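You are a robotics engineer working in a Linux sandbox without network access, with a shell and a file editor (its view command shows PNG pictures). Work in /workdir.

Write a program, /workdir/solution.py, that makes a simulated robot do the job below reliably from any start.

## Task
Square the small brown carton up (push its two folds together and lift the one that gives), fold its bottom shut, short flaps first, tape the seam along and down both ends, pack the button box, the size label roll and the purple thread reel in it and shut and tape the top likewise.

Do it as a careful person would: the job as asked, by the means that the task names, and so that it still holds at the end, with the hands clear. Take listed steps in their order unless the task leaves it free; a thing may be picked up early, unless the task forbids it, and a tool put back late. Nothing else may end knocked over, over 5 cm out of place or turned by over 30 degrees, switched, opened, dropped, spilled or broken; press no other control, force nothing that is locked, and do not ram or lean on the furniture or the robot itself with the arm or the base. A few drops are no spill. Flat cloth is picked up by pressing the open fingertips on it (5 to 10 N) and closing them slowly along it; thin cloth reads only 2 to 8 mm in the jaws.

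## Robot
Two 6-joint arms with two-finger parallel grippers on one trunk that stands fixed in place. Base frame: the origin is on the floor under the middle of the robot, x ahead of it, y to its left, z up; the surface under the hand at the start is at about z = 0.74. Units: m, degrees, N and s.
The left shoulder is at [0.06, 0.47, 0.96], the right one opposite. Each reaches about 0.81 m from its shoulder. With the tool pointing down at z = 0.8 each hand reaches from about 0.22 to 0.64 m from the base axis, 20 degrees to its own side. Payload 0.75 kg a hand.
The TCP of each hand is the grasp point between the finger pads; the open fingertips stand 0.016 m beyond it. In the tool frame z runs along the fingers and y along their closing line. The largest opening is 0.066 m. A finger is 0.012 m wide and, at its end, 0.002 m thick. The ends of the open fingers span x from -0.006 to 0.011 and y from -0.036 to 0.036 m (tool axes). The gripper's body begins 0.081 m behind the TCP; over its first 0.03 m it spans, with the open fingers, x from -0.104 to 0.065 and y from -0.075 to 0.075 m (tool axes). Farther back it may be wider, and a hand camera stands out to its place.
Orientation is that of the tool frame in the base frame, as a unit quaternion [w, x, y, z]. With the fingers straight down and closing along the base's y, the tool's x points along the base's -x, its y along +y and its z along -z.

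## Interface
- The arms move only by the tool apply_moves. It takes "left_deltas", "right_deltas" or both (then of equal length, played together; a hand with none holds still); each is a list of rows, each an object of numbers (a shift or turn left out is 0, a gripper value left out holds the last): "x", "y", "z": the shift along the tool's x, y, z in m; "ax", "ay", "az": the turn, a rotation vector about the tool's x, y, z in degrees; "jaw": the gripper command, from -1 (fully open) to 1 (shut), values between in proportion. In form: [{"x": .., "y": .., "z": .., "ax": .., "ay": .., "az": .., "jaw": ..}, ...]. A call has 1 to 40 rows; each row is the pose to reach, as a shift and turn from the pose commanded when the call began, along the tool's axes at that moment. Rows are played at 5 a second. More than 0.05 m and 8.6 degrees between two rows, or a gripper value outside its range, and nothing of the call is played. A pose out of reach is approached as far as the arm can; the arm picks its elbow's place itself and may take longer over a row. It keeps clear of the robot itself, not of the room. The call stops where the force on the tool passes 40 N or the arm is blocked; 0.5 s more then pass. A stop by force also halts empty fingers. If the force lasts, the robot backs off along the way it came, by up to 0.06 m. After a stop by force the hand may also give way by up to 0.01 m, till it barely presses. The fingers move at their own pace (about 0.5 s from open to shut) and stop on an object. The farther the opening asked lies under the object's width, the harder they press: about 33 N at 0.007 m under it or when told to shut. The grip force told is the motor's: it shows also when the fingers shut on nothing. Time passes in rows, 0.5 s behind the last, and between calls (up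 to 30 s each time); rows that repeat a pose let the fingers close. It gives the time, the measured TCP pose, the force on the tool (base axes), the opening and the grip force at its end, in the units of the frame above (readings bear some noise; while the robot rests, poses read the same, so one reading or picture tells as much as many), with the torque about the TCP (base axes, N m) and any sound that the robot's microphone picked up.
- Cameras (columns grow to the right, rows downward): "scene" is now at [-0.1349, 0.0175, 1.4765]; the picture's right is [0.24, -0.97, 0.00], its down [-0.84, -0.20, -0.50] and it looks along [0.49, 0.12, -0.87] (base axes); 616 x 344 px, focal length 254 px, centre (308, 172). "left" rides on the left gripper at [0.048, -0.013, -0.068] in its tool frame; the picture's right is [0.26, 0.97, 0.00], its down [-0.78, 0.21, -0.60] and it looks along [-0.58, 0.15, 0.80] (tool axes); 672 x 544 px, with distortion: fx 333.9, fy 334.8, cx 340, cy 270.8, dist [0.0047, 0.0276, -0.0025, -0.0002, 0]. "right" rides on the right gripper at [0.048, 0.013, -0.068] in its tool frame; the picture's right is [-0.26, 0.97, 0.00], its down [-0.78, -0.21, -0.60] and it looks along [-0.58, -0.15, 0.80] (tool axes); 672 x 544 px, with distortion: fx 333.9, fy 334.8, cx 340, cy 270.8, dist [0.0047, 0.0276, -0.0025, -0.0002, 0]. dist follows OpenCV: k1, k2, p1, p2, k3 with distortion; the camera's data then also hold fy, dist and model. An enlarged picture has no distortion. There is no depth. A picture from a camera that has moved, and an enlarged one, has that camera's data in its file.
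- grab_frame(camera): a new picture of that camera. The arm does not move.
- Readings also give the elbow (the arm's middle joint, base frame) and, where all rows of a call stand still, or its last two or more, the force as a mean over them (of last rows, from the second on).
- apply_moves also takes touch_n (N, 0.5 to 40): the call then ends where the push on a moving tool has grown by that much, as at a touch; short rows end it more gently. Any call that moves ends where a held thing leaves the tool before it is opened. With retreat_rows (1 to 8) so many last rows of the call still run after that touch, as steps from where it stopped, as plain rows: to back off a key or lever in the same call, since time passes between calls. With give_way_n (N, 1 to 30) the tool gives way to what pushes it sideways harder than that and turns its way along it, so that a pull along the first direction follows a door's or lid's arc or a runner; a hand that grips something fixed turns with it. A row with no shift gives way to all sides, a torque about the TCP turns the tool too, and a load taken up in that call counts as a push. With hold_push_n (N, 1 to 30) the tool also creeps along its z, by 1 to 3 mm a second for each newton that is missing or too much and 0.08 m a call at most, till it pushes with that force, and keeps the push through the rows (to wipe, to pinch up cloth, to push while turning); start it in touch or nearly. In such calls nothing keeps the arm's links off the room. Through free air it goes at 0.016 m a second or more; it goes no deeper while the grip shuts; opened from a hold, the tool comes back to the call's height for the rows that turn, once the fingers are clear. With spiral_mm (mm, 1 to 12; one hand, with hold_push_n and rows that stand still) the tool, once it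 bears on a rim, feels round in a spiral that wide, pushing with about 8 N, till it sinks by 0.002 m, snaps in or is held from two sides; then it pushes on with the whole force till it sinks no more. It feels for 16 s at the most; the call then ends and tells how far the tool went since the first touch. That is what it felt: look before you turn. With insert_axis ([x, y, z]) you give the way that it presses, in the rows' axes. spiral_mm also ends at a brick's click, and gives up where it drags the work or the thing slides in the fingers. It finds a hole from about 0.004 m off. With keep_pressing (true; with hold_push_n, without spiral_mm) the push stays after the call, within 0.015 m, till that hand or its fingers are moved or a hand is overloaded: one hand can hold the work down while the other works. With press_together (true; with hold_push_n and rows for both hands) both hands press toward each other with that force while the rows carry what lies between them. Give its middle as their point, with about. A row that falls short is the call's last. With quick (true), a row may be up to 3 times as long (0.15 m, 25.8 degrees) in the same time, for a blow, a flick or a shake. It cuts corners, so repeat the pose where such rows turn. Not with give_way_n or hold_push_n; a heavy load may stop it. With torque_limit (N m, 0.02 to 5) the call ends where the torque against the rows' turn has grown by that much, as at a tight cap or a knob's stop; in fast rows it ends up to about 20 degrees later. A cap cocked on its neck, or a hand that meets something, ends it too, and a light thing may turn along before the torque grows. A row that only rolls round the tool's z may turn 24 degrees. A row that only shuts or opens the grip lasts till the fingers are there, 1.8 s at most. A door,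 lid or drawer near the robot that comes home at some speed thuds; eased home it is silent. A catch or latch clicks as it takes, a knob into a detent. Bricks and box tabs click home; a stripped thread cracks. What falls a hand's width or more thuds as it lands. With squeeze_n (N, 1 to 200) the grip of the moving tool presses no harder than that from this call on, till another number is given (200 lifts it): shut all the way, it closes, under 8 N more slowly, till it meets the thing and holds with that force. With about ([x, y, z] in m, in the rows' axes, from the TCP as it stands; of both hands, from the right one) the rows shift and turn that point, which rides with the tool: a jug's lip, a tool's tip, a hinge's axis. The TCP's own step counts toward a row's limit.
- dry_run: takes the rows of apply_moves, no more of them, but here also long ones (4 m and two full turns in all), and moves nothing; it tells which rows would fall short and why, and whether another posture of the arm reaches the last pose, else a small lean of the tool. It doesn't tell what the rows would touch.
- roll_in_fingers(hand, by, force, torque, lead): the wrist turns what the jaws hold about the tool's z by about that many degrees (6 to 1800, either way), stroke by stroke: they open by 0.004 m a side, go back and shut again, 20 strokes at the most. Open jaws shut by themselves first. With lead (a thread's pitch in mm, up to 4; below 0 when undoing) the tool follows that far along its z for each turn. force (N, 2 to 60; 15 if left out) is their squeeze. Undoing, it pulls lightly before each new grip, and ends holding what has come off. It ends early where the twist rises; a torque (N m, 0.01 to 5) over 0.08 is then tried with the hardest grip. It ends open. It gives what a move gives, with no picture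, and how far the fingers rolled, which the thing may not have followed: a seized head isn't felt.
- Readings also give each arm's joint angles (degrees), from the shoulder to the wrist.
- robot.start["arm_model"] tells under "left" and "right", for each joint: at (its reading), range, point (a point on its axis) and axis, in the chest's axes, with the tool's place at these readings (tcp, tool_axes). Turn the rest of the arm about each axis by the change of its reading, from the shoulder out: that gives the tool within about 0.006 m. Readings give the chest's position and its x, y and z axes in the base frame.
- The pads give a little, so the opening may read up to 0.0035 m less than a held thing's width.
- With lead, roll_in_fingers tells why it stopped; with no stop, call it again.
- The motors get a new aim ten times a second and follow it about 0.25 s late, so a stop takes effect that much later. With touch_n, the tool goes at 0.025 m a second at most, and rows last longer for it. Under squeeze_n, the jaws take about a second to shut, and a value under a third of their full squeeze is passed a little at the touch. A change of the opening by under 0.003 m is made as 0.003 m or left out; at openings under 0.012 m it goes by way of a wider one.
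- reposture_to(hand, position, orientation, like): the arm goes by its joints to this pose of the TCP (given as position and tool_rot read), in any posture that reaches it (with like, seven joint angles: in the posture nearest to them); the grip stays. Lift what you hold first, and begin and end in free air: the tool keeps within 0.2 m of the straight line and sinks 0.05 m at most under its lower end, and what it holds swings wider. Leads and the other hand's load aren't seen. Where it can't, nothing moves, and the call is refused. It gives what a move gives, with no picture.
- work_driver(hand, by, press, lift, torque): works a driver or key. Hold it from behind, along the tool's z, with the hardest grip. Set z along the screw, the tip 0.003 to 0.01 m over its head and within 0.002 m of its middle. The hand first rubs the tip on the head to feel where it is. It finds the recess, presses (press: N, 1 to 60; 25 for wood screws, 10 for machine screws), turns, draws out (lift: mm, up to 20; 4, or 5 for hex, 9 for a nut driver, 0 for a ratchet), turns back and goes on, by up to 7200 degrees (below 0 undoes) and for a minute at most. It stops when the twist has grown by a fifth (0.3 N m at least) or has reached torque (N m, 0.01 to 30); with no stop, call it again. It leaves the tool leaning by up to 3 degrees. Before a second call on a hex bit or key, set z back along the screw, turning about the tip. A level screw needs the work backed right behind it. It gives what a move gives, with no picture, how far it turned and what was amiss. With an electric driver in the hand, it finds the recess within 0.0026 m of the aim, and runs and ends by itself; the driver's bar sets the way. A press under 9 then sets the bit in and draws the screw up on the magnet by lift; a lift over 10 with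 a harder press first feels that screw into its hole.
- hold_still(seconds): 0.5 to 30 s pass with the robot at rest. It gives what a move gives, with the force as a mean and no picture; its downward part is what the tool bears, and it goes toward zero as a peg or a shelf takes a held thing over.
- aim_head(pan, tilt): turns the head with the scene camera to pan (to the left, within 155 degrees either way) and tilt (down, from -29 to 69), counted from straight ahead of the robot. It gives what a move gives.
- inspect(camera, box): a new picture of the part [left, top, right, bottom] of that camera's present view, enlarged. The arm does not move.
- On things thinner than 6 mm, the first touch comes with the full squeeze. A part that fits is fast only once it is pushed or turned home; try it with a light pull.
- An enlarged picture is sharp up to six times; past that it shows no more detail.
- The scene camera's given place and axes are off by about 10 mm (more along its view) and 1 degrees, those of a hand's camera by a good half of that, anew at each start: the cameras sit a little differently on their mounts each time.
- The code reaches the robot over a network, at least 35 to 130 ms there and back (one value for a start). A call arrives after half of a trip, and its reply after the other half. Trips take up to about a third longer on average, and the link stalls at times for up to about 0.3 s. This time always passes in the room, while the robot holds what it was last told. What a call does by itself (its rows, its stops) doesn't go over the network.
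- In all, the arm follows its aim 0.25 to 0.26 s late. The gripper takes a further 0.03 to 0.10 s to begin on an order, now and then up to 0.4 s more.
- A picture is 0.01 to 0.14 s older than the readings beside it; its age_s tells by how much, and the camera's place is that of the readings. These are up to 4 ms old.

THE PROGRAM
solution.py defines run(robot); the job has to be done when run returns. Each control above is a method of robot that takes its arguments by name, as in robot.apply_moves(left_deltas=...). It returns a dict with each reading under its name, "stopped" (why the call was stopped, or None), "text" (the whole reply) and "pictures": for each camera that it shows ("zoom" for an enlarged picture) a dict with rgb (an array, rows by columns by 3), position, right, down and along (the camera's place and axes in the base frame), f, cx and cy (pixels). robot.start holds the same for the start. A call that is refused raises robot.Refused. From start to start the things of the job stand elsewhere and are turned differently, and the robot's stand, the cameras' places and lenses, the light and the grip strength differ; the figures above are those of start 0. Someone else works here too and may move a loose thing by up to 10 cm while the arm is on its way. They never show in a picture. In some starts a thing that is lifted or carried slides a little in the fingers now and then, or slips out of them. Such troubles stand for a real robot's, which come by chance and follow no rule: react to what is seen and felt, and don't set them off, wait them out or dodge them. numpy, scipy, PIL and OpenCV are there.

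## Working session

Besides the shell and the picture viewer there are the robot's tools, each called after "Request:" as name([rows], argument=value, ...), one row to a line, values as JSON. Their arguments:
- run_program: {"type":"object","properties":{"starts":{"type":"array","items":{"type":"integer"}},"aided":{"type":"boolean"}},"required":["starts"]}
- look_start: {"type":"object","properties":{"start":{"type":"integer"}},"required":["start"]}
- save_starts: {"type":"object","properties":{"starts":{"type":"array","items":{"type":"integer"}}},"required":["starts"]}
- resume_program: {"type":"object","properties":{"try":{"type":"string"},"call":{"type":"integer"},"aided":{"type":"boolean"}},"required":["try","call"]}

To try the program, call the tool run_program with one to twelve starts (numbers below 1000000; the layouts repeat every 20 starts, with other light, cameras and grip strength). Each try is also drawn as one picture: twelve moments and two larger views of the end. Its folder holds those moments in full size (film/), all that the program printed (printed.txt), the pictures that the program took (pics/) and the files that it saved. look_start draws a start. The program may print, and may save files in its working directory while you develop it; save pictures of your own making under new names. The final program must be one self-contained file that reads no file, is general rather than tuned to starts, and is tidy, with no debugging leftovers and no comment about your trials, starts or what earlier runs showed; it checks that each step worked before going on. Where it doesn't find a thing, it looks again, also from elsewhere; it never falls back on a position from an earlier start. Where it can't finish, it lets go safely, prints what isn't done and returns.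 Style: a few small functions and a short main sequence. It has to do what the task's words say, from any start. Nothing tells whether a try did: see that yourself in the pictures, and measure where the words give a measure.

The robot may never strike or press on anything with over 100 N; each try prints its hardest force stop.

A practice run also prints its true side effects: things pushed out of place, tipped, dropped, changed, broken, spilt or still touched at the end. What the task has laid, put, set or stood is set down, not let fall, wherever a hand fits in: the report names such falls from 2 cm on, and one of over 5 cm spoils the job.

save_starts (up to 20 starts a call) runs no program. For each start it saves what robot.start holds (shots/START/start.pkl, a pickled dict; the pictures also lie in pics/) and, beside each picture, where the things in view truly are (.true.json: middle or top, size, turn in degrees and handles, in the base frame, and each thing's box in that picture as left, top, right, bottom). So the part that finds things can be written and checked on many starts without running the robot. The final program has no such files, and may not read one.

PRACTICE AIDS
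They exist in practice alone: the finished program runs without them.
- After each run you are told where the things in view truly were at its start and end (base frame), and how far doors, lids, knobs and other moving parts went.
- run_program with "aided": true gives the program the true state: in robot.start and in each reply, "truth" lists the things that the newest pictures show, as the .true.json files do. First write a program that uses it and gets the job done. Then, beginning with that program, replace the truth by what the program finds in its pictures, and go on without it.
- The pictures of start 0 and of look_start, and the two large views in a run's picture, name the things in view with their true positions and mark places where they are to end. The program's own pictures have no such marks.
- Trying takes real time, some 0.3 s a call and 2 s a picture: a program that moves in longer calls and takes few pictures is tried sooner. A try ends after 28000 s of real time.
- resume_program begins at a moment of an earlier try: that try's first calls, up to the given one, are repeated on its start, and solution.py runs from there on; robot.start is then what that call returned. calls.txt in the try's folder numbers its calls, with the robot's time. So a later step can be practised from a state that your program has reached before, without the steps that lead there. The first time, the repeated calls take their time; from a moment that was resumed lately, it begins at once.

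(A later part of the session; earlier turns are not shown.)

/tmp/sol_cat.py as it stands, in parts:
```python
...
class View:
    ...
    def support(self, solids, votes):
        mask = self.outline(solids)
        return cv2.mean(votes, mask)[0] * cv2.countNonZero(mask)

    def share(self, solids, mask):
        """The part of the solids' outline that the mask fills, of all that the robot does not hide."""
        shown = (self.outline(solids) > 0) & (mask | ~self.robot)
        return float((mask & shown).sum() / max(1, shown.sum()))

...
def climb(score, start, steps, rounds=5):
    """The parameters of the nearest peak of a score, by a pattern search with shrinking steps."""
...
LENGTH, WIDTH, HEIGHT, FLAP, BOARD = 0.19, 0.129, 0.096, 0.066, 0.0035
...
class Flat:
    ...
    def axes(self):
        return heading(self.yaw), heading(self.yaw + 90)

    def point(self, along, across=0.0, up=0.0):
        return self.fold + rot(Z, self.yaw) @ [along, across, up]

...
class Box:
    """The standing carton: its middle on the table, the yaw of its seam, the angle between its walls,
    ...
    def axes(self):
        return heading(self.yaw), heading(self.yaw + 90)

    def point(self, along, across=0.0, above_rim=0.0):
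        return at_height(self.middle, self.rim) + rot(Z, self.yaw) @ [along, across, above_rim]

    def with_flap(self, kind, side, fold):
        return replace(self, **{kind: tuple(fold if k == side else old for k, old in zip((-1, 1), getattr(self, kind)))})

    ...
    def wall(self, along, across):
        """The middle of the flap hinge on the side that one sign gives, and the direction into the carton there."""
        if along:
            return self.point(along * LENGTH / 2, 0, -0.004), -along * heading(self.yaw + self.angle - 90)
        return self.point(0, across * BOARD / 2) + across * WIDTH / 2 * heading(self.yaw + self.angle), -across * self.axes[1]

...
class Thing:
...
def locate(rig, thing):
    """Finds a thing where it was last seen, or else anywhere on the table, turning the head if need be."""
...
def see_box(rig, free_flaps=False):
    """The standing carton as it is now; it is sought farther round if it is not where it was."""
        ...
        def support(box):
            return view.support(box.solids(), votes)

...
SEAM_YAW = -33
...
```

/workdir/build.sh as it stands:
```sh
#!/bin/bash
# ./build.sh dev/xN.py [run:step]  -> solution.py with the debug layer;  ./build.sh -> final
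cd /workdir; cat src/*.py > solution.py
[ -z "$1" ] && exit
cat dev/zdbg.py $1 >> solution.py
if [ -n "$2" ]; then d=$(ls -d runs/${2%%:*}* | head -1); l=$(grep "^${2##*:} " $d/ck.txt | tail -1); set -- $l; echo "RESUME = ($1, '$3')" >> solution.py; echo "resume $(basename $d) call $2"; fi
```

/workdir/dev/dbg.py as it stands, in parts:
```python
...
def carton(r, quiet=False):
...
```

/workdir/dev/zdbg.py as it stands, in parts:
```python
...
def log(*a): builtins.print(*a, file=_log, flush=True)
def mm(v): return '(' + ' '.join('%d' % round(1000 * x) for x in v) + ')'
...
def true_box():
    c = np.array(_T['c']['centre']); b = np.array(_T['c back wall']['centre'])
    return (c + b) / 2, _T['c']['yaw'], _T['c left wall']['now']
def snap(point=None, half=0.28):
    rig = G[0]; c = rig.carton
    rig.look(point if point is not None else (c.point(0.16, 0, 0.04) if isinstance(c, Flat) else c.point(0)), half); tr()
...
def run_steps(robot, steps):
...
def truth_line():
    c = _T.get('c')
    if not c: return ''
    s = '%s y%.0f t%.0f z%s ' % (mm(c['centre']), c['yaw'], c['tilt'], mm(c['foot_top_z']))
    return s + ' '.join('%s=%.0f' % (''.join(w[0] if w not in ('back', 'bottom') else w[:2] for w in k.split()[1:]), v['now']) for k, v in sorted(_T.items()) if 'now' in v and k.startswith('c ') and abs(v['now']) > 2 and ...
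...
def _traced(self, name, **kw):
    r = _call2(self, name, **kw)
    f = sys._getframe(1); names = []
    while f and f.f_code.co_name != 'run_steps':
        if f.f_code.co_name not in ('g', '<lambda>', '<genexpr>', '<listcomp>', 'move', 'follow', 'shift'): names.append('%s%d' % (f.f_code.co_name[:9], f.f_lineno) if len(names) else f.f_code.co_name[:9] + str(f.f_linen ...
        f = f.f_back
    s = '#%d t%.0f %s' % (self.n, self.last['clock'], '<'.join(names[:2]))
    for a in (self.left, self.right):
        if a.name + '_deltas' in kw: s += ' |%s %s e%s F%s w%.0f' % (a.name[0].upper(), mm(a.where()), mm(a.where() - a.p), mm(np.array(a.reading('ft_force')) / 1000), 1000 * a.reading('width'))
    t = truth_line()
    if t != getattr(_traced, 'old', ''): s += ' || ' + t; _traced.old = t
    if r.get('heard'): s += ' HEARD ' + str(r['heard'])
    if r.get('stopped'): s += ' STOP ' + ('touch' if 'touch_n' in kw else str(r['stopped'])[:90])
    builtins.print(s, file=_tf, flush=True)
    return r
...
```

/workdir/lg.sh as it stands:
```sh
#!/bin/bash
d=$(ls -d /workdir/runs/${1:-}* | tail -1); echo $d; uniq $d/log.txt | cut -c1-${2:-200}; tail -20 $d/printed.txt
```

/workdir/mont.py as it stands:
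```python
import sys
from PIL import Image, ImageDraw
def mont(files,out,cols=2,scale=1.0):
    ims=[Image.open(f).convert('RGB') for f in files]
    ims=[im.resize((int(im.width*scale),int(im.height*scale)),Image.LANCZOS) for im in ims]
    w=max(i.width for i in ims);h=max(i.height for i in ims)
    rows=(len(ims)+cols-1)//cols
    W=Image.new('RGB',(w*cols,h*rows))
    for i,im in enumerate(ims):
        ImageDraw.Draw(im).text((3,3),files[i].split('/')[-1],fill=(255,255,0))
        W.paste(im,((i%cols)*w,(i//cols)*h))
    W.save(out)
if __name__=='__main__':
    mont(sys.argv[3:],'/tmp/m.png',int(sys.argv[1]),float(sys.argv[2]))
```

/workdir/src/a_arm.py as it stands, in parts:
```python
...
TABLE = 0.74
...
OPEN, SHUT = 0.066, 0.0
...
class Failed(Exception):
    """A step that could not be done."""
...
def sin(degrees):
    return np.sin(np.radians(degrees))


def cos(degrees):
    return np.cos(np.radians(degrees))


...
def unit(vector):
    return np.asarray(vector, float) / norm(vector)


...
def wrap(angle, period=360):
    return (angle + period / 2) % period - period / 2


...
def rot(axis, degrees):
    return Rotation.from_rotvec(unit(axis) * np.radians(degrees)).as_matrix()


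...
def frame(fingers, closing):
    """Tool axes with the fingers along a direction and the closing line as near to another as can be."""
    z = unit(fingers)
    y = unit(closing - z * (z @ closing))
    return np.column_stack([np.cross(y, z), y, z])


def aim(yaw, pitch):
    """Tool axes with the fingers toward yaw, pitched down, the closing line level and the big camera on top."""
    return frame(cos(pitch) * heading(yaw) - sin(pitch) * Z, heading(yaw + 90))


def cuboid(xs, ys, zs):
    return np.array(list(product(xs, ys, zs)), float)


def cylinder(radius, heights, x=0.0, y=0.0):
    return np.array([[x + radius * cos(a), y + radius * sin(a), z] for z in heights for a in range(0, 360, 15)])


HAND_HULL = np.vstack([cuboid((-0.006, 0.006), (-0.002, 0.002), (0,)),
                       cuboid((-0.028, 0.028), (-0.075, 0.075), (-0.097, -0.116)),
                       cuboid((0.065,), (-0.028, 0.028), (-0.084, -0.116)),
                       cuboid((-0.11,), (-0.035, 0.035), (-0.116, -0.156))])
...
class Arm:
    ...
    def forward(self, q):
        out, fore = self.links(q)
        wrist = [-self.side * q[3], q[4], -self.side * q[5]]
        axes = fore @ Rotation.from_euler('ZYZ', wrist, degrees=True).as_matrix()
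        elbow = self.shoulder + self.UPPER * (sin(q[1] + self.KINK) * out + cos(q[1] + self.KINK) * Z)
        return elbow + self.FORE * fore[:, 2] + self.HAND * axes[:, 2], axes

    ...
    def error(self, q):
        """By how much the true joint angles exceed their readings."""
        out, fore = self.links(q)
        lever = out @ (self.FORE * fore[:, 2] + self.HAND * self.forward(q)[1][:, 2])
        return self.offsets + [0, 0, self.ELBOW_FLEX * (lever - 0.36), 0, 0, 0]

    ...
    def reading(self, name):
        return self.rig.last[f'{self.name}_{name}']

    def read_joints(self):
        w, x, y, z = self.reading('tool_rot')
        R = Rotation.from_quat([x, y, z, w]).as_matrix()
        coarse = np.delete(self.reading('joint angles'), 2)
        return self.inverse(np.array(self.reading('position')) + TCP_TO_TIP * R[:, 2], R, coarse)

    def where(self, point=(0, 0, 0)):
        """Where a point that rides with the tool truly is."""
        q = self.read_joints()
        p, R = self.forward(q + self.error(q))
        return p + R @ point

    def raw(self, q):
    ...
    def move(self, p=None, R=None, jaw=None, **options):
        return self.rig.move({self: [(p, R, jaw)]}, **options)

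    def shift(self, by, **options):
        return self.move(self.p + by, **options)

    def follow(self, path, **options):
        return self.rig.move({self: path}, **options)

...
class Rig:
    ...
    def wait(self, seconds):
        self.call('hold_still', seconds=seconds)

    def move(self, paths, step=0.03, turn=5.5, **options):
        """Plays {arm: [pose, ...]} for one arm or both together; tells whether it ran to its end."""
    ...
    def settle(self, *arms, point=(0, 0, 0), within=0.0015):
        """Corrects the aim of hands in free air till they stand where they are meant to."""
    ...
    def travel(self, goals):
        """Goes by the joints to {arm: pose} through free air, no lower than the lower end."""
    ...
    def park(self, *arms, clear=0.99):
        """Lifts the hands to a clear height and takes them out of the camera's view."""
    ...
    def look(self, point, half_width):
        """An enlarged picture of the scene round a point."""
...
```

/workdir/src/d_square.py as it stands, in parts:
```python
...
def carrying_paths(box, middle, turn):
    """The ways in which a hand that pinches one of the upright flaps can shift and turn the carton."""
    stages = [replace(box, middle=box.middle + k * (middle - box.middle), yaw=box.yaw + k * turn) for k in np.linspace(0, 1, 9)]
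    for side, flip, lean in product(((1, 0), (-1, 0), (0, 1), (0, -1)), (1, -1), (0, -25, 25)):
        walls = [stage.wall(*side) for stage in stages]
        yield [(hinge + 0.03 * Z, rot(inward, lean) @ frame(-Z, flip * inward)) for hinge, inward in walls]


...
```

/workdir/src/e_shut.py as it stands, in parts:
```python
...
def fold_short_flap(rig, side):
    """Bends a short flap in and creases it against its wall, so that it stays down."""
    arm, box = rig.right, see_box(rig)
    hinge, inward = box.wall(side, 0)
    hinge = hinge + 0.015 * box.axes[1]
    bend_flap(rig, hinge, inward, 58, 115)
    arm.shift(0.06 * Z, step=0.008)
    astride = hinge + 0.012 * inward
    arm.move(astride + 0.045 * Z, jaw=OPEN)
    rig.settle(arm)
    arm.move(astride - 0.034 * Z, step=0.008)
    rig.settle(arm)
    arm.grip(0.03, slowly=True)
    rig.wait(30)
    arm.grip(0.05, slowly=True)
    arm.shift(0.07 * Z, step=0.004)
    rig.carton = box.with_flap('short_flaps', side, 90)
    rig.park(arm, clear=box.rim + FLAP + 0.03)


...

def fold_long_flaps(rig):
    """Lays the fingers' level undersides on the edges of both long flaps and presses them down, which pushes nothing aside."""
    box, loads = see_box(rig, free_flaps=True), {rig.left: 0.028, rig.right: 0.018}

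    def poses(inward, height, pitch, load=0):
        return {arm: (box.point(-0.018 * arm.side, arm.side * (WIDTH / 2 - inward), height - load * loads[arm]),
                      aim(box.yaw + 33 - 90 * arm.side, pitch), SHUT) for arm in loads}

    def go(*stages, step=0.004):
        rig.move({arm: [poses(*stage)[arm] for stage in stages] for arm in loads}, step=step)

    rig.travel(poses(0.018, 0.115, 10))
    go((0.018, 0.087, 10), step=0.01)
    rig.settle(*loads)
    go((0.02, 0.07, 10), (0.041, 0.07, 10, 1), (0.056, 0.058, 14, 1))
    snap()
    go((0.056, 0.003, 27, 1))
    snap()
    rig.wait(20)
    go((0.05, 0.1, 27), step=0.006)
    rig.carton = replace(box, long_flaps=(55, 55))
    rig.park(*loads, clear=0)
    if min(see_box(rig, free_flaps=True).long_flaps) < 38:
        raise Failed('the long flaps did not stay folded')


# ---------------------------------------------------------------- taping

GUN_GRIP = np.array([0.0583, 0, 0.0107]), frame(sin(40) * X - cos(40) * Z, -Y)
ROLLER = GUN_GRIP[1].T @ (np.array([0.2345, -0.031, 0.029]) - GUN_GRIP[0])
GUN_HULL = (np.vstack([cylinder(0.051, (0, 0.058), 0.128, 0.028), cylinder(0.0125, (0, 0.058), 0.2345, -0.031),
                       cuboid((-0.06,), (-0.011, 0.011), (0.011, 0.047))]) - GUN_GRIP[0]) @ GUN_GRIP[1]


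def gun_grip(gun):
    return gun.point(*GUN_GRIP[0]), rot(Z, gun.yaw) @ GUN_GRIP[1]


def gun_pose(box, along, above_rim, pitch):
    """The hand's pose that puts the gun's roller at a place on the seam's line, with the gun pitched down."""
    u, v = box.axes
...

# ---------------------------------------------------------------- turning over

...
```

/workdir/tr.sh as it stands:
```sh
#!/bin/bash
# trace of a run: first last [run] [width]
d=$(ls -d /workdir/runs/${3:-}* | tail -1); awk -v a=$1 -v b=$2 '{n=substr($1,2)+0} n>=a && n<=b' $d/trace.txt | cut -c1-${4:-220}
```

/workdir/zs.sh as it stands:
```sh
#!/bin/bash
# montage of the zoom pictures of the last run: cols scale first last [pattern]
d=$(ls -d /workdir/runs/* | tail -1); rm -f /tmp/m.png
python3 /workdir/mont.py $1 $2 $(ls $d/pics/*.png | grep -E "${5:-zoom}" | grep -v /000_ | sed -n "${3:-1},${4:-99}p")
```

View /tmp/m.png

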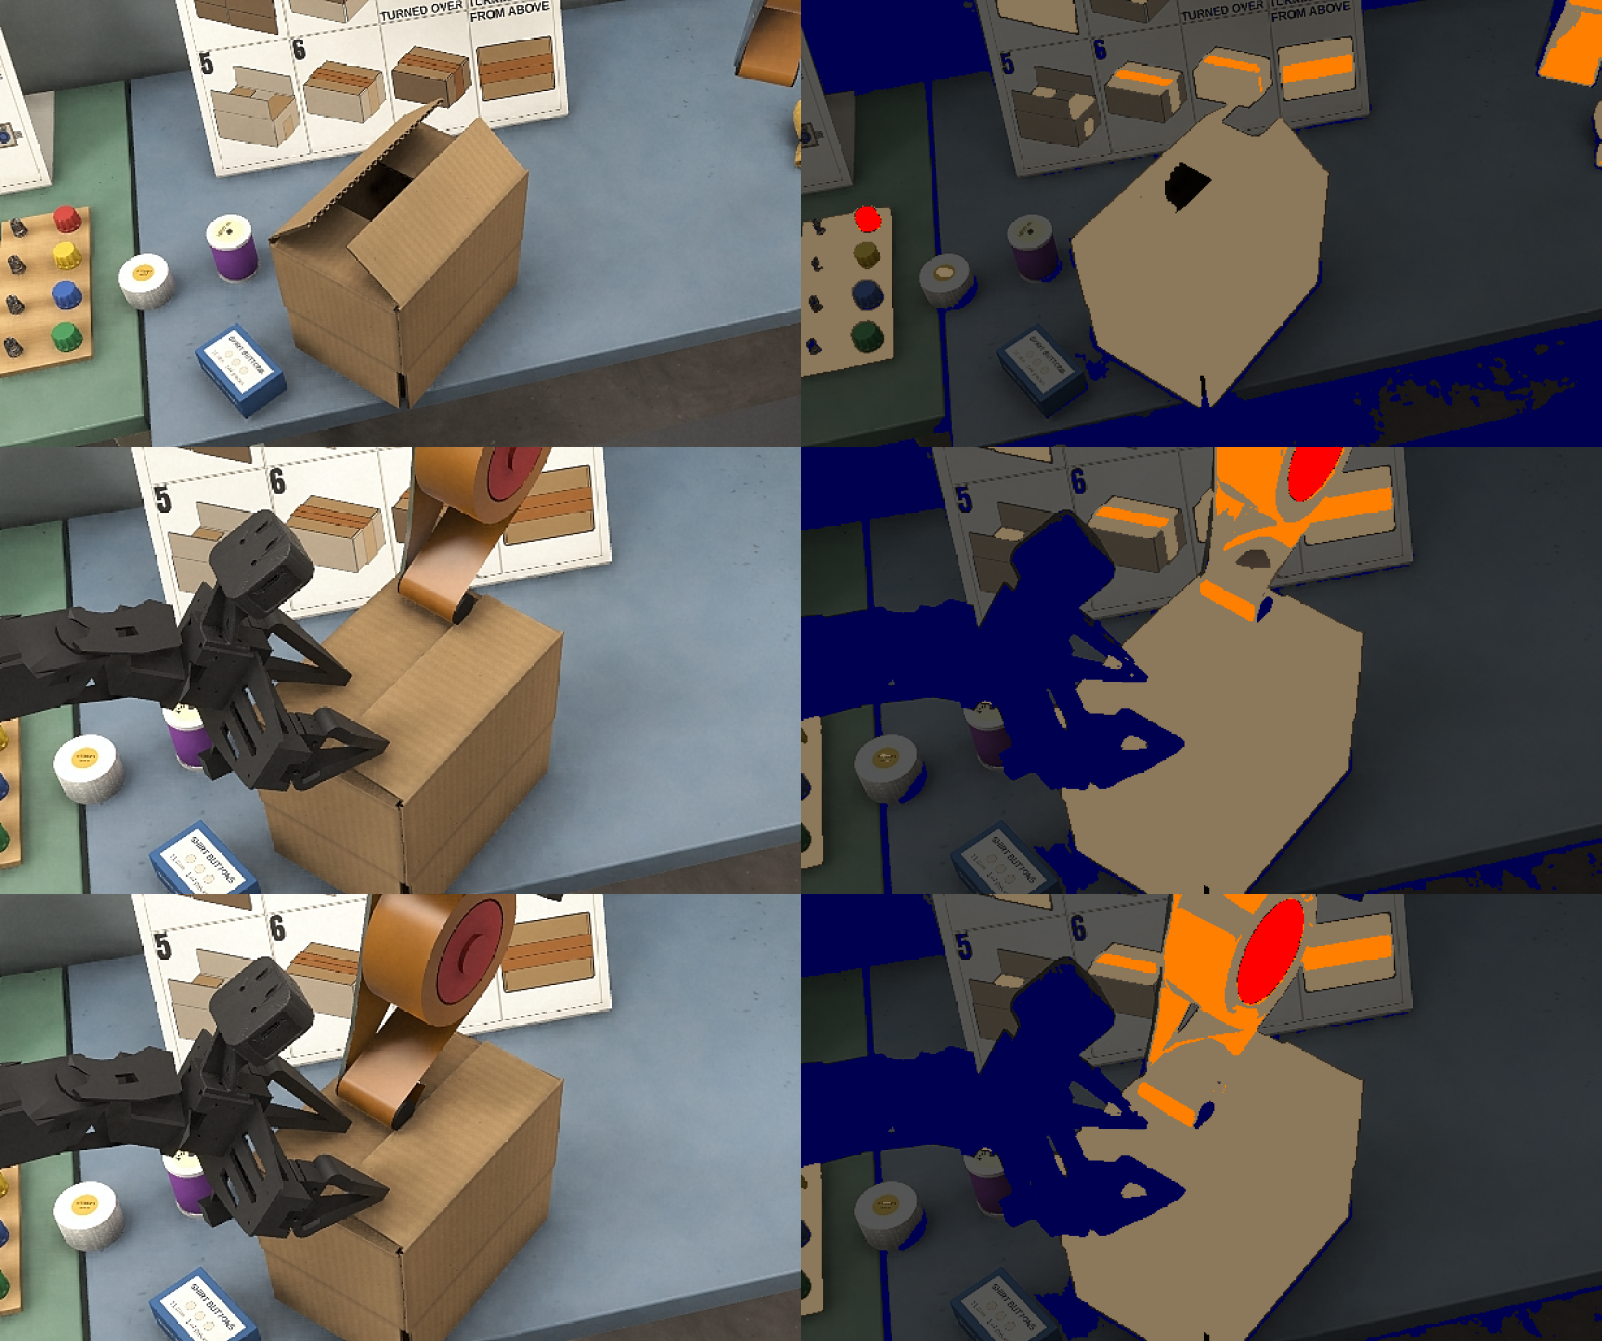

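```bash
cd /workdir && python3 - <<'EOF'
s=open('src/e_shut.py').read()
a=s.index('def fold_long_flaps('); b=s.index('# ---------------------------------------------------------------- turning over')
s=s[:a]+'''def fold_long_flaps(rig):
    """Lays the fingers' level undersides on the edges of both long flaps and presses them down, which pushes nothing aside."""
    box, loads = see_box(rig, free_flaps=True), {rig.left: 0.03, rig.right: 0.016}

    def poses(inward, height, pitch, load=0):
        return {arm: (box.point(0.005 * arm.side, arm.side * (WIDTH / 2 - inward), height - load * loads[arm]),
                      aim(box.yaw + 33 - 90 * arm.side, pitch), SHUT) for arm in loads}

    def go(*stages, step=0.004):
        rig.move({arm: [poses(*stage)[arm] for stage in stages] for arm in loads}, step=step)

    rig.travel(poses(0.018, 0.115, 10))
    go((0.018, 0.087, 10), step=0.01)
    rig.settle(*loads)
    go((0.02, 0.07, 10), (0.041, 0.07, 10, 1), (0.052, 0.055, 10, 1), (0.052, 0.035, 12, 1))
    snap()
    go((0.05, 0.002, 28, 1))
    snap()
    rig.wait(20)
    go((0.05, 0.1, 28), step=0.006)
    rig.carton = replace(box, long_flaps=(55, 55))
    rig.park(*loads, clear=0)
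    if min(see_box(rig, free_flaps=True).long_flaps) < 38:
        raise Failed('the long flaps did not stay folded')


# ---------------------------------------------------------------- taping

# the gun lies on its side: x from the handle toward the roller, z along the roller
GUN_GRIP = np.array([0.0583, 0, 0.0107]), frame(sin(40) * X - cos(40) * Z, -Y)
ROLLER = np.array([0.2345, -0.031, 0.029])
GUN_TAPE = [np.vstack([cylinder(0.0125, (0.005, 0.053), *ROLLER[:2]), cuboid((0.1717,), (0.053,), (0.005, 0.053))]),
            cylinder(0.0505, (0.005, 0.053), 0.128, 0.028)]
GUN_HULL = np.vstack([*GUN_TAPE, cuboid((-0.06,), (-0.011, 0.011), (0.011, 0.047))])


def in_hand(points, grip):
    """Points of the gun in the tool's frame."""
    return (points - grip[0]) @ grip[1]


def gun_pose(box, grip, along, above_rim, pitch, across=0.0):
    """The hand's pose that puts the gun's roller at a place on the seam's line, with the gun pitched down."""
    u, v = box.axes
    nose = cos(pitch) * u - sin(pitch) * Z
    R = np.column_stack([nose, np.cross(-v, nose), -v]) @ grip[1]
    return box.point(along, across, above_rim) - R @ in_hand(ROLLER, grip), R


def gun_aloft(rig):
    """The pose by way of which the gun is carried to the carton and back."""
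    return gun_pose(Box(np.array([0.45, rig.gun.middle[1], TABLE]), SEAM_YAW), GUN_GRIP, 0, 0.05, 65)


def take_gun(rig):
    arm = rig.right
    locate(rig, rig.gun)
    p, R = rig.gun.point(*GUN_GRIP[0]), rot(Z, rig.gun.yaw) @ GUN_GRIP[1]
    rig.travel({arm: (p + 0.08 * Z, R, OPEN)})
    arm.move(p, step=0.012)
    rig.settle(arm)
    arm.grip(SHUT, slowly=True)
    arm.hull = np.vstack([HAND_HULL, in_hand(GUN_HULL, GUN_GRIP)])
    arm.move(p + 0.08 * Z, step=0.012)
    if not 0.016 < arm.reading('width') < 0.028:
        raise Failed('the tape gun was not picked up')
    rig.travel({arm: gun_aloft(rig)})


def see_grip(rig, box):
    """How the gun has come to sit in the hand, seen against the bare table beside the carton."""
    def grip(k):
        return GUN_GRIP[0] + k[0] * X, rot(Y, k[1]) @ GUN_GRIP[1]

    def solids(k):
        return [p + in_hand(points, grip(k)) @ R.T for points in GUN_TAPE]

    arm = rig.right
    arm.move(*gun_pose(box, GUN_GRIP, 0.12, 0.87 - box.rim, 85, across=-0.17))
    view, (p, R) = rig.look(arm.where(in_hand(ROLLER, GUN_GRIP)) + 0.03 * Z, 0.25), arm.measured()
    votes = view.votes(view.card)
    fits = [climb(lambda k: view.support(solids(k)[:1], votes), [0, turn], [0.004, 1.5]) for turn in (0, -8, 8)]
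    best = max(fits, key=lambda k: view.support(solids(k)[:1], votes))
    log('    grip', best, view.share(solids(best)[:1], view.card))
    rig.grip = grip(best)


def put_gun_back(rig):
    arm = rig.right
    p, R = rig.gun.point(*rig.grip[0]), rot(Z, rig.gun.yaw) @ rig.grip[1]
    arm.move(*gun_aloft(rig))
    rig.travel({arm: (p + 0.08 * Z, R)})
    arm.move(p + 0.03 * Z, step=0.015)
    rig.settle(arm)
    arm.move(p, step=0.004)
    arm.grip(OPEN, slowly=True)
    arm.hull = HAND_HULL
    arm.shift(0.08 * Z, step=0.015)
    rig.park(arm, clear=0)


def hold_down(rig, box, along, across, R, jaw):
    """Brings the left fingertips in from the side and presses them on the carton's top."""
    rig.travel({rig.left: (box.point(along, 0.11, 0.07), R, jaw)})
    rig.left.move(box.point(along, across, 0.07))
    rig.settle(rig.left, within=0.003)
    rig.left.move(box.point(along, across, -0.022), step=0.004)


def let_up(rig, box):
    rig.left.shift(0.075 * Z, step=0.005)
    rig.left.shift(0.09 * box.axes[1] - 0.05 * box.axes[0])


def tape_seam(rig):
    arm, box = rig.right, see_box(rig, free_flaps=True)

    def roll(*places, step=0.004):
        arm.follow([gun_pose(box, rig.grip, *place) for place in places], step=step, turn=2.5)
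        snap()

    see_grip(rig, box)
    hold_down(rig, box, -0.05, 0, aim(box.yaw - 47, 38), OPEN)
    box = rig.carton = replace(box, long_flaps=(90, 90))
    roll((0.135, 0.05, 85, -0.15), (0.135, 0.05, 85), (0.128, -0.048, 85), step=0.02)
    rig.settle(arm, point=in_hand(ROLLER, rig.grip))
    roll((0.09, -0.048, 85))
    roll((0.09, -0.008, 88))
    roll((0.098, 0.014, 90), (0.08, 0.014, 90), (0.06, 0.005, 92))
    roll((-0.01, 0.005, 100))
    let_up(rig, box)
    roll((-0.005, 0.005, 45))
    hold_down(rig, box, 0.045, 0.01, aim(box.yaw - 65, 26), SHUT)
    roll((-0.102, 0.005, 42))
    roll((-0.108, -0.003, 42), (-0.104, -0.014, 42), (-0.09, -0.02, 42), step=0.003)
    roll((-0.087, -0.033, 42), (-0.087, -0.053, 42))
    roll((-0.112, -0.053, 42), (-0.115, -0.07, 48), (-0.115, -0.07, 58), (-0.118, -0.07, 70))
    let_up(rig, box)
    rig.park(rig.left, clear=0)
    roll((-0.14, -0.06, 70), (-0.14, 0.06, 65), step=0.012)


'''+s[b:]
s=s.replace("arm, box = rig.right, see_box(rig)\n    hinge, inward","arm, box = rig.right, replace(see_box(rig), angle=90)\n    hinge, inward")
open('src/e_shut.py','w').write(s)
s=open('src/a_arm.py').read()
s=s.replace('''    def where(self, point=(0, 0, 0)):
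        """Where a point that rides with the tool truly is."""
        q = self.read_joints()
        p, R = self.forward(q + self.error(q))
        return p + R @ point
''','''    def measured(self):
        """The pose that the hand truly has."""
        q = self.read_joints()
        return self.forward(q + self.error(q))

    def where(self, point=(0, 0, 0)):
        p, R = self.measured()
        return p + R @ point
''')
open('src/a_arm.py','w').write(s)
s=open('dev/zdbg.py').read()
s=s.replace('''    t = truth_line()
    if t != getattr''','''    g = [t for t in (r.get('truth') or []) if t['name'] == 'red tape gun']
    if g and len(self.right.hull) > 30 and 'right_deltas' in kw and 'c back wall' in _T and g[0]['centre'][2] > 0.85:
        g = g[0]; m, yaw, _ = true_box(); m[2] = _T['c']['foot_top_z'][1]; grip = getattr(self, 'grip', GUN_GRIP)
        if isinstance(self.carton, Box): m[2] = self.carton.rim
        loc = lambda P: mm((P - m) @ rot(Z, wrap(yaw + 33, 180) - 33)); Gm = self.right.measured()[1] @ grip[1].T
        h = np.array(g['handles'][0]); e = unit(np.array(g['centre']) - h); w = unit(Gm[:, 2] - e * (e @ Gm[:, 2])); A = cos(10.9) * e - sin(10.9) * np.cross(w, e)
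        s += ' ROLLER est%s true%s' % (loc(self.right.where(in_hand(ROLLER, grip))), loc(h + 0.2345 * A - 0.031 * np.cross(w, A)))
    t = truth_line()
    if t != getattr''')
open('dev/zdbg.py','w').write(s)
EOF
cat > dev/x2.py <<'EOF'
TEST = [survey, calibrate, find_everything, open_and_stand, square_up, set_in_place, fold_short_flaps, set_in_place, fold_long_flaps, take_gun, tape_seam, put_gun_back, turn_over]
def run(robot): run_steps(robot, TEST)
EOF
./build.sh dev/x2.py 054:7
```

```text
resume 054_start6 call 184
```

Request:
resume_program(try="054_start6", call=184, aided=true)

```text
start 6: the program ran to its end; ended at 572 s after 46 calls; force stops 0; side effects: none; picture: runs/059_start6/film.png
truly, at the start (base frame, m): small brown carton middle [0.477, -0.115, 0.742], turned -90.0 degrees; button box middle [0.369, 0.05, 0.756], turned -152.0 degrees; small brown carton inside top [0.435, -0.115, 0.808], turned -90.0 degrees; size label roll middle [0.498, 0.131, 0.755], turned 73.0 degrees; purple thread reel middle [0.507, 0.04, 0.769], turned -40.0 degrees; small brown carton left bottom flap middle [0.4, -0.085, 0.748], turned to 0.0 degrees (shut 90.0, open 0.0); small brown carton front bottom flap middle [0.396, -0.115, 0.742], turned to 0.0 degrees (shut 90.0, open 0.0); small brown carton back bottom flap middle [0.396, -0.245, 0.75], turned to 0.0 degrees (shut 90.0, open 0.0); green thumb knob middle [0.449, 0.21, 0.757], turned -90.0 degrees; small brown carton left wall middle [0.477, -0.085, 0.748], turned to 2.0 degrees (shut 90.0, open 0.0); blue thumb knob middle [0.501, 0.21, 0.757], turned -90.0 degrees; tension spring middle [0.449, 0.26, 0.757], turned -90.0 degrees; small brown carton back wall middle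 [0.477, -0.245, 0.75], turned to 178.0 degrees (shut 90.0, open 0.0); tension spring middle [0.501, 0.26, 0.757], turned -90.0 degrees; yellow thumb knob middle [0.553, 0.21, 0.757], turned -90.0 degrees; spring peg board middle [0.527, 0.235, 0.747], turned -90.0 degrees
truly, at the end (base frame, m): small brown carton middle [0.352, -0.181, 0.854], turned -42.0 degrees; button box middle [0.369, 0.05, 0.756], turned -152.0 degrees; small brown carton inside top [0.397, -0.131, 0.896], turned -42.0 degrees; size label roll middle [0.498, 0.131, 0.755], turned 73.0 degrees; purple thread reel middle [0.507, 0.04, 0.769], turned -40.0 degrees; tension spring middle [0.449, 0.26, 0.757], turned -90.0 degrees; eyelet bar middle [0.462, 0.44, 0.75], turned -88.0 degrees; small brown carton front bottom flap middle [0.352, -0.181, 0.935], turned to -1.3 degrees (shut 90.0, open 0.0); green thumb knob middle [0.449, 0.21, 0.757], turned -90.0 degrees; tension spring middle [0.501, 0.26, 0.757], turned -90.0 degrees; blue thumb knob middle [0.501, 0.21, 0.757], turned -90.0 degrees; red tape gun middle [0.527, -0.456, 0.769], turned 10.0 degrees; spring peg board middle [0.527, 0.235, 0.747], turned -90.0 degrees; tension spring middle [0.553, 0.26, 0.757], turned -90.0 degrees; small brown carton right bottom flap middle [0.445, -0.175, 0.9], turned to 86.6 degrees (shut 90.0, open 0.0); yellow t-shirt middle [0.536, -0.707, 0.763], its own corners (two of the hem, then the upper outer ends) [[0.447, -0.727, 0.742], [0.517, -0.786, 0.755], [0.591, -0.795, 0.751], [0.501, -0.606, 0.741]], the middle of its top edge [0.643, -0.74, 0.754], 24% lying open
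truly, parts that move: small brown carton left bottom flap turns from 90 (shut) to 0 (open) degrees: 0 at the start, 0 to 88.4 on the way, 88.4 at the end; small brown carton front bottom flap turns from 90 (shut) to 0 (open) degrees: 0 at the start, -1.3 to 0 on the way, -1.3 at the end; small brown carton back bottom flap turns from 90 (shut) to 0 (open) degrees: 0 at the start, 0 to 0.1 on the way, 0.1 at the end; small brown carton left wall turns from 90 (shut) to 0 (open) degrees: 2 at the start, 2 to 89 on the way, 89 at the end; small brown carton back wall turns from 90 (shut) to 0 (open) degrees: 178 at the start, 91 to 178 on the way, 91 at the end; small brown carton right bottom flap turns from 90 (shut) to 0 (open) degrees: 86.6 at the start, 86.6 to 86.6 on the way, 86.6 at the end; small brown carton right wall turns from 90 (shut) to 0 (open) degrees: 89 at the start, 89 to 89 on the way, 89 at the end; small brown carton right top flap turns from 90 (shut) to 0 (open) degrees: -1.2 at the start, -1.2 to -1.2 on the way, -1.2 at the end
```

```bash
cd /workdir && ./lg.sh | grep -v "  true"; ./tr.sh 184 260 059 200 | grep -v "park\|look" | head -14; ./zs.sh 3 1 1 3
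```

```text
/workdir/runs/059_start6
== 7 set_in_place #184 t=468
    box #185 (396 -130) yaw -41.9 angle 85.1 flaps [0. 0.] err (-2 2) 0.1 true angle 89.0
    box #196 (396 -130) yaw -41.7 angle 85.4 flaps [0. 0.] err (-2 2) 0.3 true angle 89.0
    box #207 (396 -130) yaw -41.7 angle 85.3 flaps [0. 0.] err (-2 2) 0.3 true angle 89.0
    box #219 (396 -130) yaw -41.7 angle 85.3 flaps [0. 0.] err (-2 2) 0.3 true angle 89.0
Traceback (most recent call last):
  File "solution.py", line 1264, in run_steps
    step(rig); tr()
    ~~~~^^^^^
  File "solution.py", line 977, in set_in_place
    raise Failed('the carton could not be turned')
<run_path>.Failed: the carton could not be turned

#186 t473 travel319<set_in_pl968 |R (465 -195 1000) e(-2 -1 -8) F(-11 -8 -4) w50
#187 t475 set_in_pl969 |R (465 -195 921) e(-3 -1 -7) F(1 0 3) w50
#188 t476 settle307<set_in_pl970 |R (466 -194 925) e(-1 0 -3) F(-10 -7 -2) w50
#189 t477 settle307<set_in_pl970 |R (467 -194 928) e(0 0 0) F(-10 -7 -2) w50
#190 t479 grip234<set_in_pl971 |R (467 -194 928) e(0 0 0) F(-3 -2 0) w0
#191 t482 set_in_pl972 |R (491 -181 928) e(1 0 0) F(0 1 3) w0
#192 t485 grip234<set_in_pl973 |R (491 -182 924) e(1 -1 -4) F(4 2 3) w45
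#193 t486 set_in_pl974 |R (492 -182 997) e(2 -1 -1) F(-14 -10 -5) w45
#197 t498 travel319<set_in_pl968 |R (464 -195 1000) e(-3 -1 -8) F(-11 -7 -4) w50
#198 t500 set_in_pl969 |R (464 -195 921) e(-3 -1 -7) F(2 1 4) w50
#199 t501 settle307<set_in_pl970 |R (465 -193 926) e(-2 0 -2) F(-11 -6 -3) w50
#200 t502 settle307<set_in_pl970 |R (468 -194 928) e(1 -1 0) F(-11 -7 -3) w50
#201 t506 grip234<set_in_pl971 |R (469 -194 928) e(2 0 0) F(-7 -3 -1) w0
#202 t508 set_in_pl972 |R (491 -182 927) e(1 -2 -1) F(1 1 3) w0
```

View /tmp/m.png

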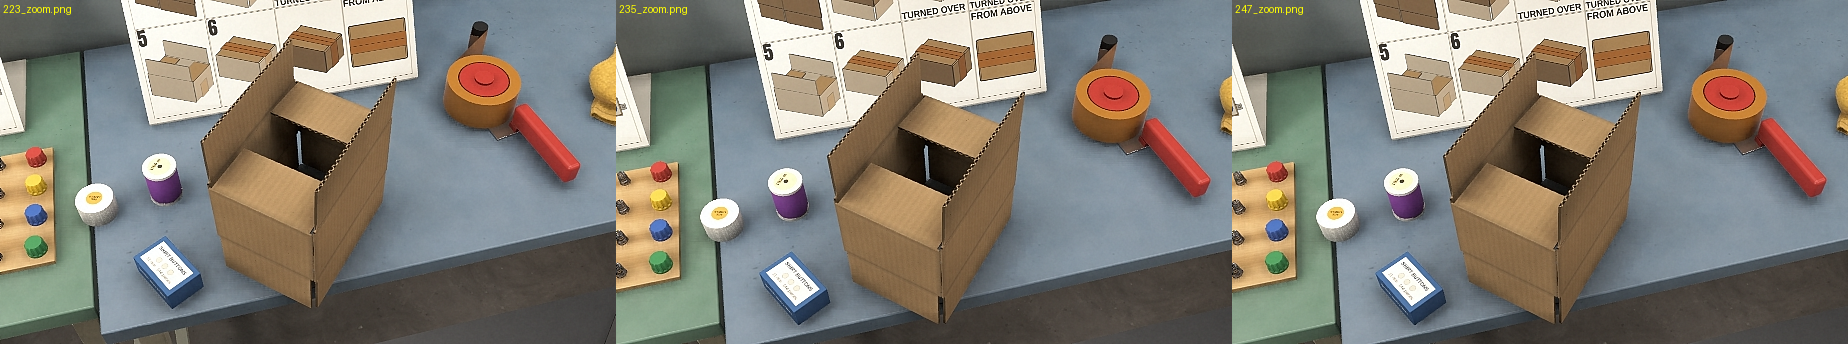

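```bash
cd /workdir && python3 - <<'EOF'
s=open('src/d_square.py').read()
s=s.replace('''    for side, flip, lean in product(((1, 0), (-1, 0), (0, 1), (0, -1)), (1, -1), (0, -25, 25)):
''','''    upright = [(0, 1), (0, -1)] + [(1, 0), (-1, 0)] * (not any(box.short_flaps))
    for side, flip, lean in product(upright, (1, -1), (0, -25, 25)):
''')
open('src/d_square.py','w').write(s)
EOF
./build.sh dev/x2.py 054:7
```

```text
resume 054_start6 call 184
```

Request:
resume_program(try="054_start6", call=184, aided=true)

```text
start 6: the program ran to its end; ended at 553 s after 30 calls; force stops 0; side effects: none; picture: runs/060_start6/film.png
truly, at the start (base frame, m): small brown carton middle [0.477, -0.115, 0.742], turned -90.0 degrees; button box middle [0.369, 0.05, 0.756], turned -152.0 degrees; small brown carton inside top [0.435, -0.115, 0.808], turned -90.0 degrees; size label roll middle [0.498, 0.131, 0.755], turned 73.0 degrees; purple thread reel middle [0.507, 0.04, 0.769], turned -40.0 degrees; small brown carton left bottom flap middle [0.4, -0.085, 0.748], turned to 0.0 degrees (shut 90.0, open 0.0); small brown carton front bottom flap middle [0.396, -0.115, 0.742], turned to 0.0 degrees (shut 90.0, open 0.0); small brown carton back bottom flap middle [0.396, -0.245, 0.75], turned to 0.0 degrees (shut 90.0, open 0.0); green thumb knob middle [0.449, 0.21, 0.757], turned -90.0 degrees; small brown carton left wall middle [0.477, -0.085, 0.748], turned to 2.0 degrees (shut 90.0, open 0.0); blue thumb knob middle [0.501, 0.21, 0.757], turned -90.0 degrees; tension spring middle [0.449, 0.26, 0.757], turned -90.0 degrees; small brown carton back wall middle [0.477, -0.245, 0.75], turned to 178.0 degrees (shut 90.0, open 0.0);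 tension spring middle [0.501, 0.26, 0.757], turned -90.0 degrees; yellow thumb knob middle [0.553, 0.21, 0.757], turned -90.0 degrees; spring peg board middle [0.527, 0.235, 0.747], turned -90.0 degrees
truly, at the end (base frame, m): small brown carton middle [0.366, -0.194, 0.853], turned -33.0 degrees; button box middle [0.369, 0.05, 0.756], turned -152.0 degrees; small brown carton inside top [0.402, -0.138, 0.895], turned -33.0 degrees; size label roll middle [0.498, 0.131, 0.755], turned 73.0 degrees; purple thread reel middle [0.507, 0.04, 0.769], turned -40.0 degrees; tension spring middle [0.449, 0.26, 0.757], turned -90.0 degrees; eyelet bar middle [0.462, 0.44, 0.75], turned -88.0 degrees; green thumb knob middle [0.449, 0.21, 0.757], turned -90.0 degrees; tension spring middle [0.501, 0.26, 0.757], turned -90.0 degrees; small brown carton front bottom flap middle [0.38, -0.172, 0.921], turned to 53.1 degrees (shut 90.0, open 0.0); blue thumb knob middle [0.501, 0.21, 0.757], turned -90.0 degrees; red tape gun middle [0.527, -0.456, 0.769], turned 10.0 degrees; spring peg board middle [0.527, 0.235, 0.747], turned -90.0 degrees; tension spring middle [0.553, 0.26, 0.757], turned -90.0 degrees; yellow t-shirt middle [0.536, -0.707, 0.763], its own corners (two of the hem, then the upper outer ends) [[0.447, -0.727, 0.742], [0.517, -0.786, 0.755], [0.591, -0.795, 0.751], [0.501, -0.606, 0.741]], the middle of its top edge [0.643, -0.74, 0.754], 24% lying open
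truly, parts that move: small brown carton left bottom flap turns from 90 (shut) to 0 (open) degrees: 0 at the start, 0 to 90 on the way, 88.6 at the end; small brown carton front bottom flap turns from 90 (shut) to 0 (open) degrees: 0 at the start, -1.3 to 90.4 on the way, 53.1 at the end; small brown carton back bottom flap turns from 90 (shut) to 0 (open) degrees: 0 at the start, 0 to 25.7 on the way, 12.1 at the end; small brown carton left wall turns from 90 (shut) to 0 (open) degrees: 2 at the start, 2 to 89 on the way, 88.8 at the end; small brown carton back wall turns from 90 (shut) to 0 (open) degrees: 178 at the start, 91 to 178 on the way, 91.2 at the end; small brown carton right bottom flap turns from 90 (shut) to 0 (open) degrees: 86.6 at the start, 86.4 to 90 on the way, 86.5 at the end; small brown carton right wall turns from 90 (shut) to 0 (open) degrees: 89 at the start, 87.6 to 89 on the way, 88.8 at the end; small brown carton front top flap turns from 90 (shut) to 0 (open) degrees: 0.7 at the start, 0.7 to 21.1 on the way, 9.2 at the end
```

```bash
cd /workdir && ./lg.sh | grep -v "  true" | head -8; ./tr.sh 184 260 060 260 | grep -v "park\|look" | head -24; ./zs.sh 4 0.8 2 5
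```

```text
/workdir/runs/060_start6
== 7 set_in_place #184 t=468
    box #185 (396 -130) yaw -41.9 angle 85.1 flaps [0. 0.] err (-2 2) 0.1 true angle 89.0
    box #198 (410 -129) yaw -31.3 angle 85.0 flaps [0. 0.] err (-1 1) 1.7 true angle 88.0
== 8 fold_long_flaps #198 t=500
    box #199 (410 -129) yaw -31.2 angle 85.0 flaps [ 0. -0.] err (-1 1) 1.8 true angle 88.0
    box #213 (407 -137) yaw -32.1 angle 87.0 flaps [91. 15.] err (4 1) 0.9 true angle 88.8
Traceback (most recent call last):
#186 t474 travel319<set_in_pl969 |R (381 -322 1036) e(-1 -1 -5) F(-7 -3 -3) w50
#187 t478 travel319<set_in_pl969 |R (348 -177 1006) e(-1 -1 -6) F(-6 -8 -4) w50
#188 t480 set_in_pl970 |R (346 -178 926) e(-2 -2 -6) F(1 0 3) w50
#189 t480 settle307<set_in_pl971 |R (348 -176 930) e(0 -1 -2) F(-6 -7 -1) w50
#190 t481 settle307<set_in_pl971 |R (348 -176 931) e(0 0 -1) F(-7 -6 -2) w50
#191 t484 grip234<set_in_pl972 |R (349 -175 931) e(0 0 -1) F(-3 -4 0) w2 || (352 -181 854) y-42 t90 z(806 902) lbof=88 lw=88 rbof=86
#192 t486 set_in_pl973 |R (370 -181 932) e(1 0 0) F(0 0 4) w2 || (374 -186 855) y-33 t90 z(806 903) lbof=88 lw=88 rbof=86
#193 t489 grip234<set_in_pl974 |R (370 -183 929) e(0 -1 -3) F(-3 -3 2) w45 || (373 -186 854) y-33 t90 z(806 902) lbof=88 lw=88 rbof=86
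#194 t491 set_in_pl975 |R (371 -183 1001) e(2 -1 -1) F(1 1 -4) w45
#200 t508 travel319<fold_long1040 |L (438 -91 1002) e(0 1 -15) F(-8 8 2) w0 |R (379 -168 1011) e(-2 -1 -6) F(1 -1 4) w0
#201 t509 go1038<fold_long1041 |L (438 -91 976) e(0 1 -13) F(1 0 3) w0 |R (379 -167 982) e(-2 -1 -7) F(1 0 3) w0
#202 t510 settle307<fold_long1042 |L (439 -91 980) e(1 1 -9) F(1 0 -6) w0 |R (381 -166 989) e(-1 0 0) F(0 0 -6) w0
#203 t510 settle307<fold_long1042 |L (439 -92 987) e(1 0 -2) F(2 0 -6) w0
#204 t511 settle307<fold_long1042 |L (438 -93 989) e(0 -1 0) F(8 -7 -4) w0
#205 t517 go1038<fold_long1043 |L (415 -132 972) e(-6 -11 65) F(-8 6 23) w0 |R (403 -134 931) e(4 4 10) F(0 3 9) w0 || (362 -204 851) y-33 t90 z(802 899) babof=15 batf=-18 fbof=67 ftf=19 lbof=89 lw=88 rbof=87
#207 t519 go1038<fold_long1045 |L (411 -140 960) e(-10 -20 86) F(-12 9 27) w0 |R (401 -134 900) e(3 5 12) F(2 4 1) w0 || (361 -206 850) y-33 t90 z(802 898) babof=21 batf=-20 fbof=90 ftf=21 lbof=90 lw=88 rbof=90
#209 t540 wait278<fold_long1047 || (361 -205 850) y-33 t90 z(802 898) babof=26 batf=-20 fbof=90 ftf=21 lbof=90 lw=88 rbof=90
#210 t545 go1038<fold_long1048 |L (417 -121 1001) e(-4 -2 -1) F(1 0 -6) w0 |R (397 -138 1000) e(-1 1 -2) F(0 0 -5) w0 || (366 -194 853) y-33 t90 z(805 901) babof=12 batf=-10 fbof=53 ftf=9 lbof=89 lw=89 rbof=86
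#214 t553 wait278
```

View /tmp/m.png

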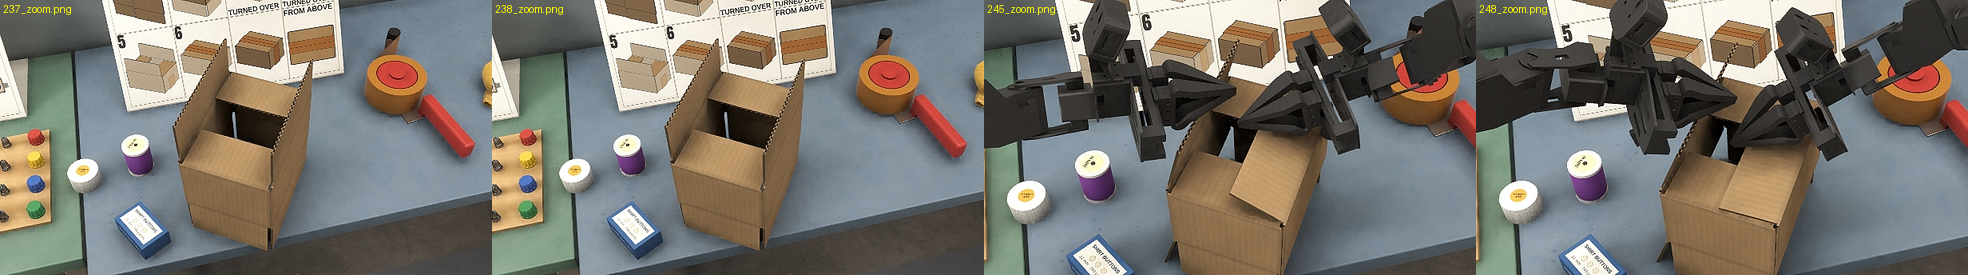

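```bash
cd /workdir
python3 - <<'EOF'
s=open('src/e_shut.py').read()
a=s.index('def fold_long_flaps('); b=s.index('# ---------------------------------------------------------------- taping')
s=s[:a]+'''def fold_long_flap(rig, arm):
    """Lays the shut fingers' underside on the edge of the long flap on the arm's side and leads that edge down."""
    box, load = see_box(rig, free_flaps=True), 0.028 if arm is rig.left else 0.015
    (hinge, inward), first = box.wall(0, arm.side), box.long_flaps[arm is rig.left]

    def pose(fold, below):
        R = aim(box.yaw + 33 - 90 * arm.side, np.interp(fold, [35, 85], [10, 45]))
        return hinge + FLAP * (cos(fold) * Z + sin(fold) * inward) - R @ [0.0105, 0, -0.017] - below * Z, R, SHUT

    rig.travel({arm: pose(first, -0.04 - FLAP * (1 - cos(first)))})
    arm.move(*pose(first, -0.01), step=0.01)
    rig.settle(arm)
    arm.follow([pose(first + 2, 0.004), pose(first + 8, 0.6 * load)], step=0.004)
    snap()
    arm.follow([pose(fold, load) for fold in np.linspace(first + 16, 50, 6)], step=0.004)
    snap()
    arm.follow([pose(fold, load) for fold in np.linspace(55, 90, 6)], step=0.004)
    snap()
    rig.wait(20)
    arm.follow([pose(80, 0), pose(55, -0.01), pose(55, -0.05)], step=0.006)
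    rig.carton = box.with_flap('long_flaps', arm.side, 55)
    rig.park(arm, clear=0)


def fold_long_flaps(rig):
    for arm in (rig.right, rig.left):
        fold_long_flap(rig, arm)
    if min(see_box(rig, free_flaps=True).long_flaps) < 38:
        raise Failed('the long flaps did not stay folded')


'''+s[b:]
open('src/e_shut.py','w').write(s)
EOF
./build.sh dev/x2.py 060:8
```

```text
resume 060_start6 call 198
```

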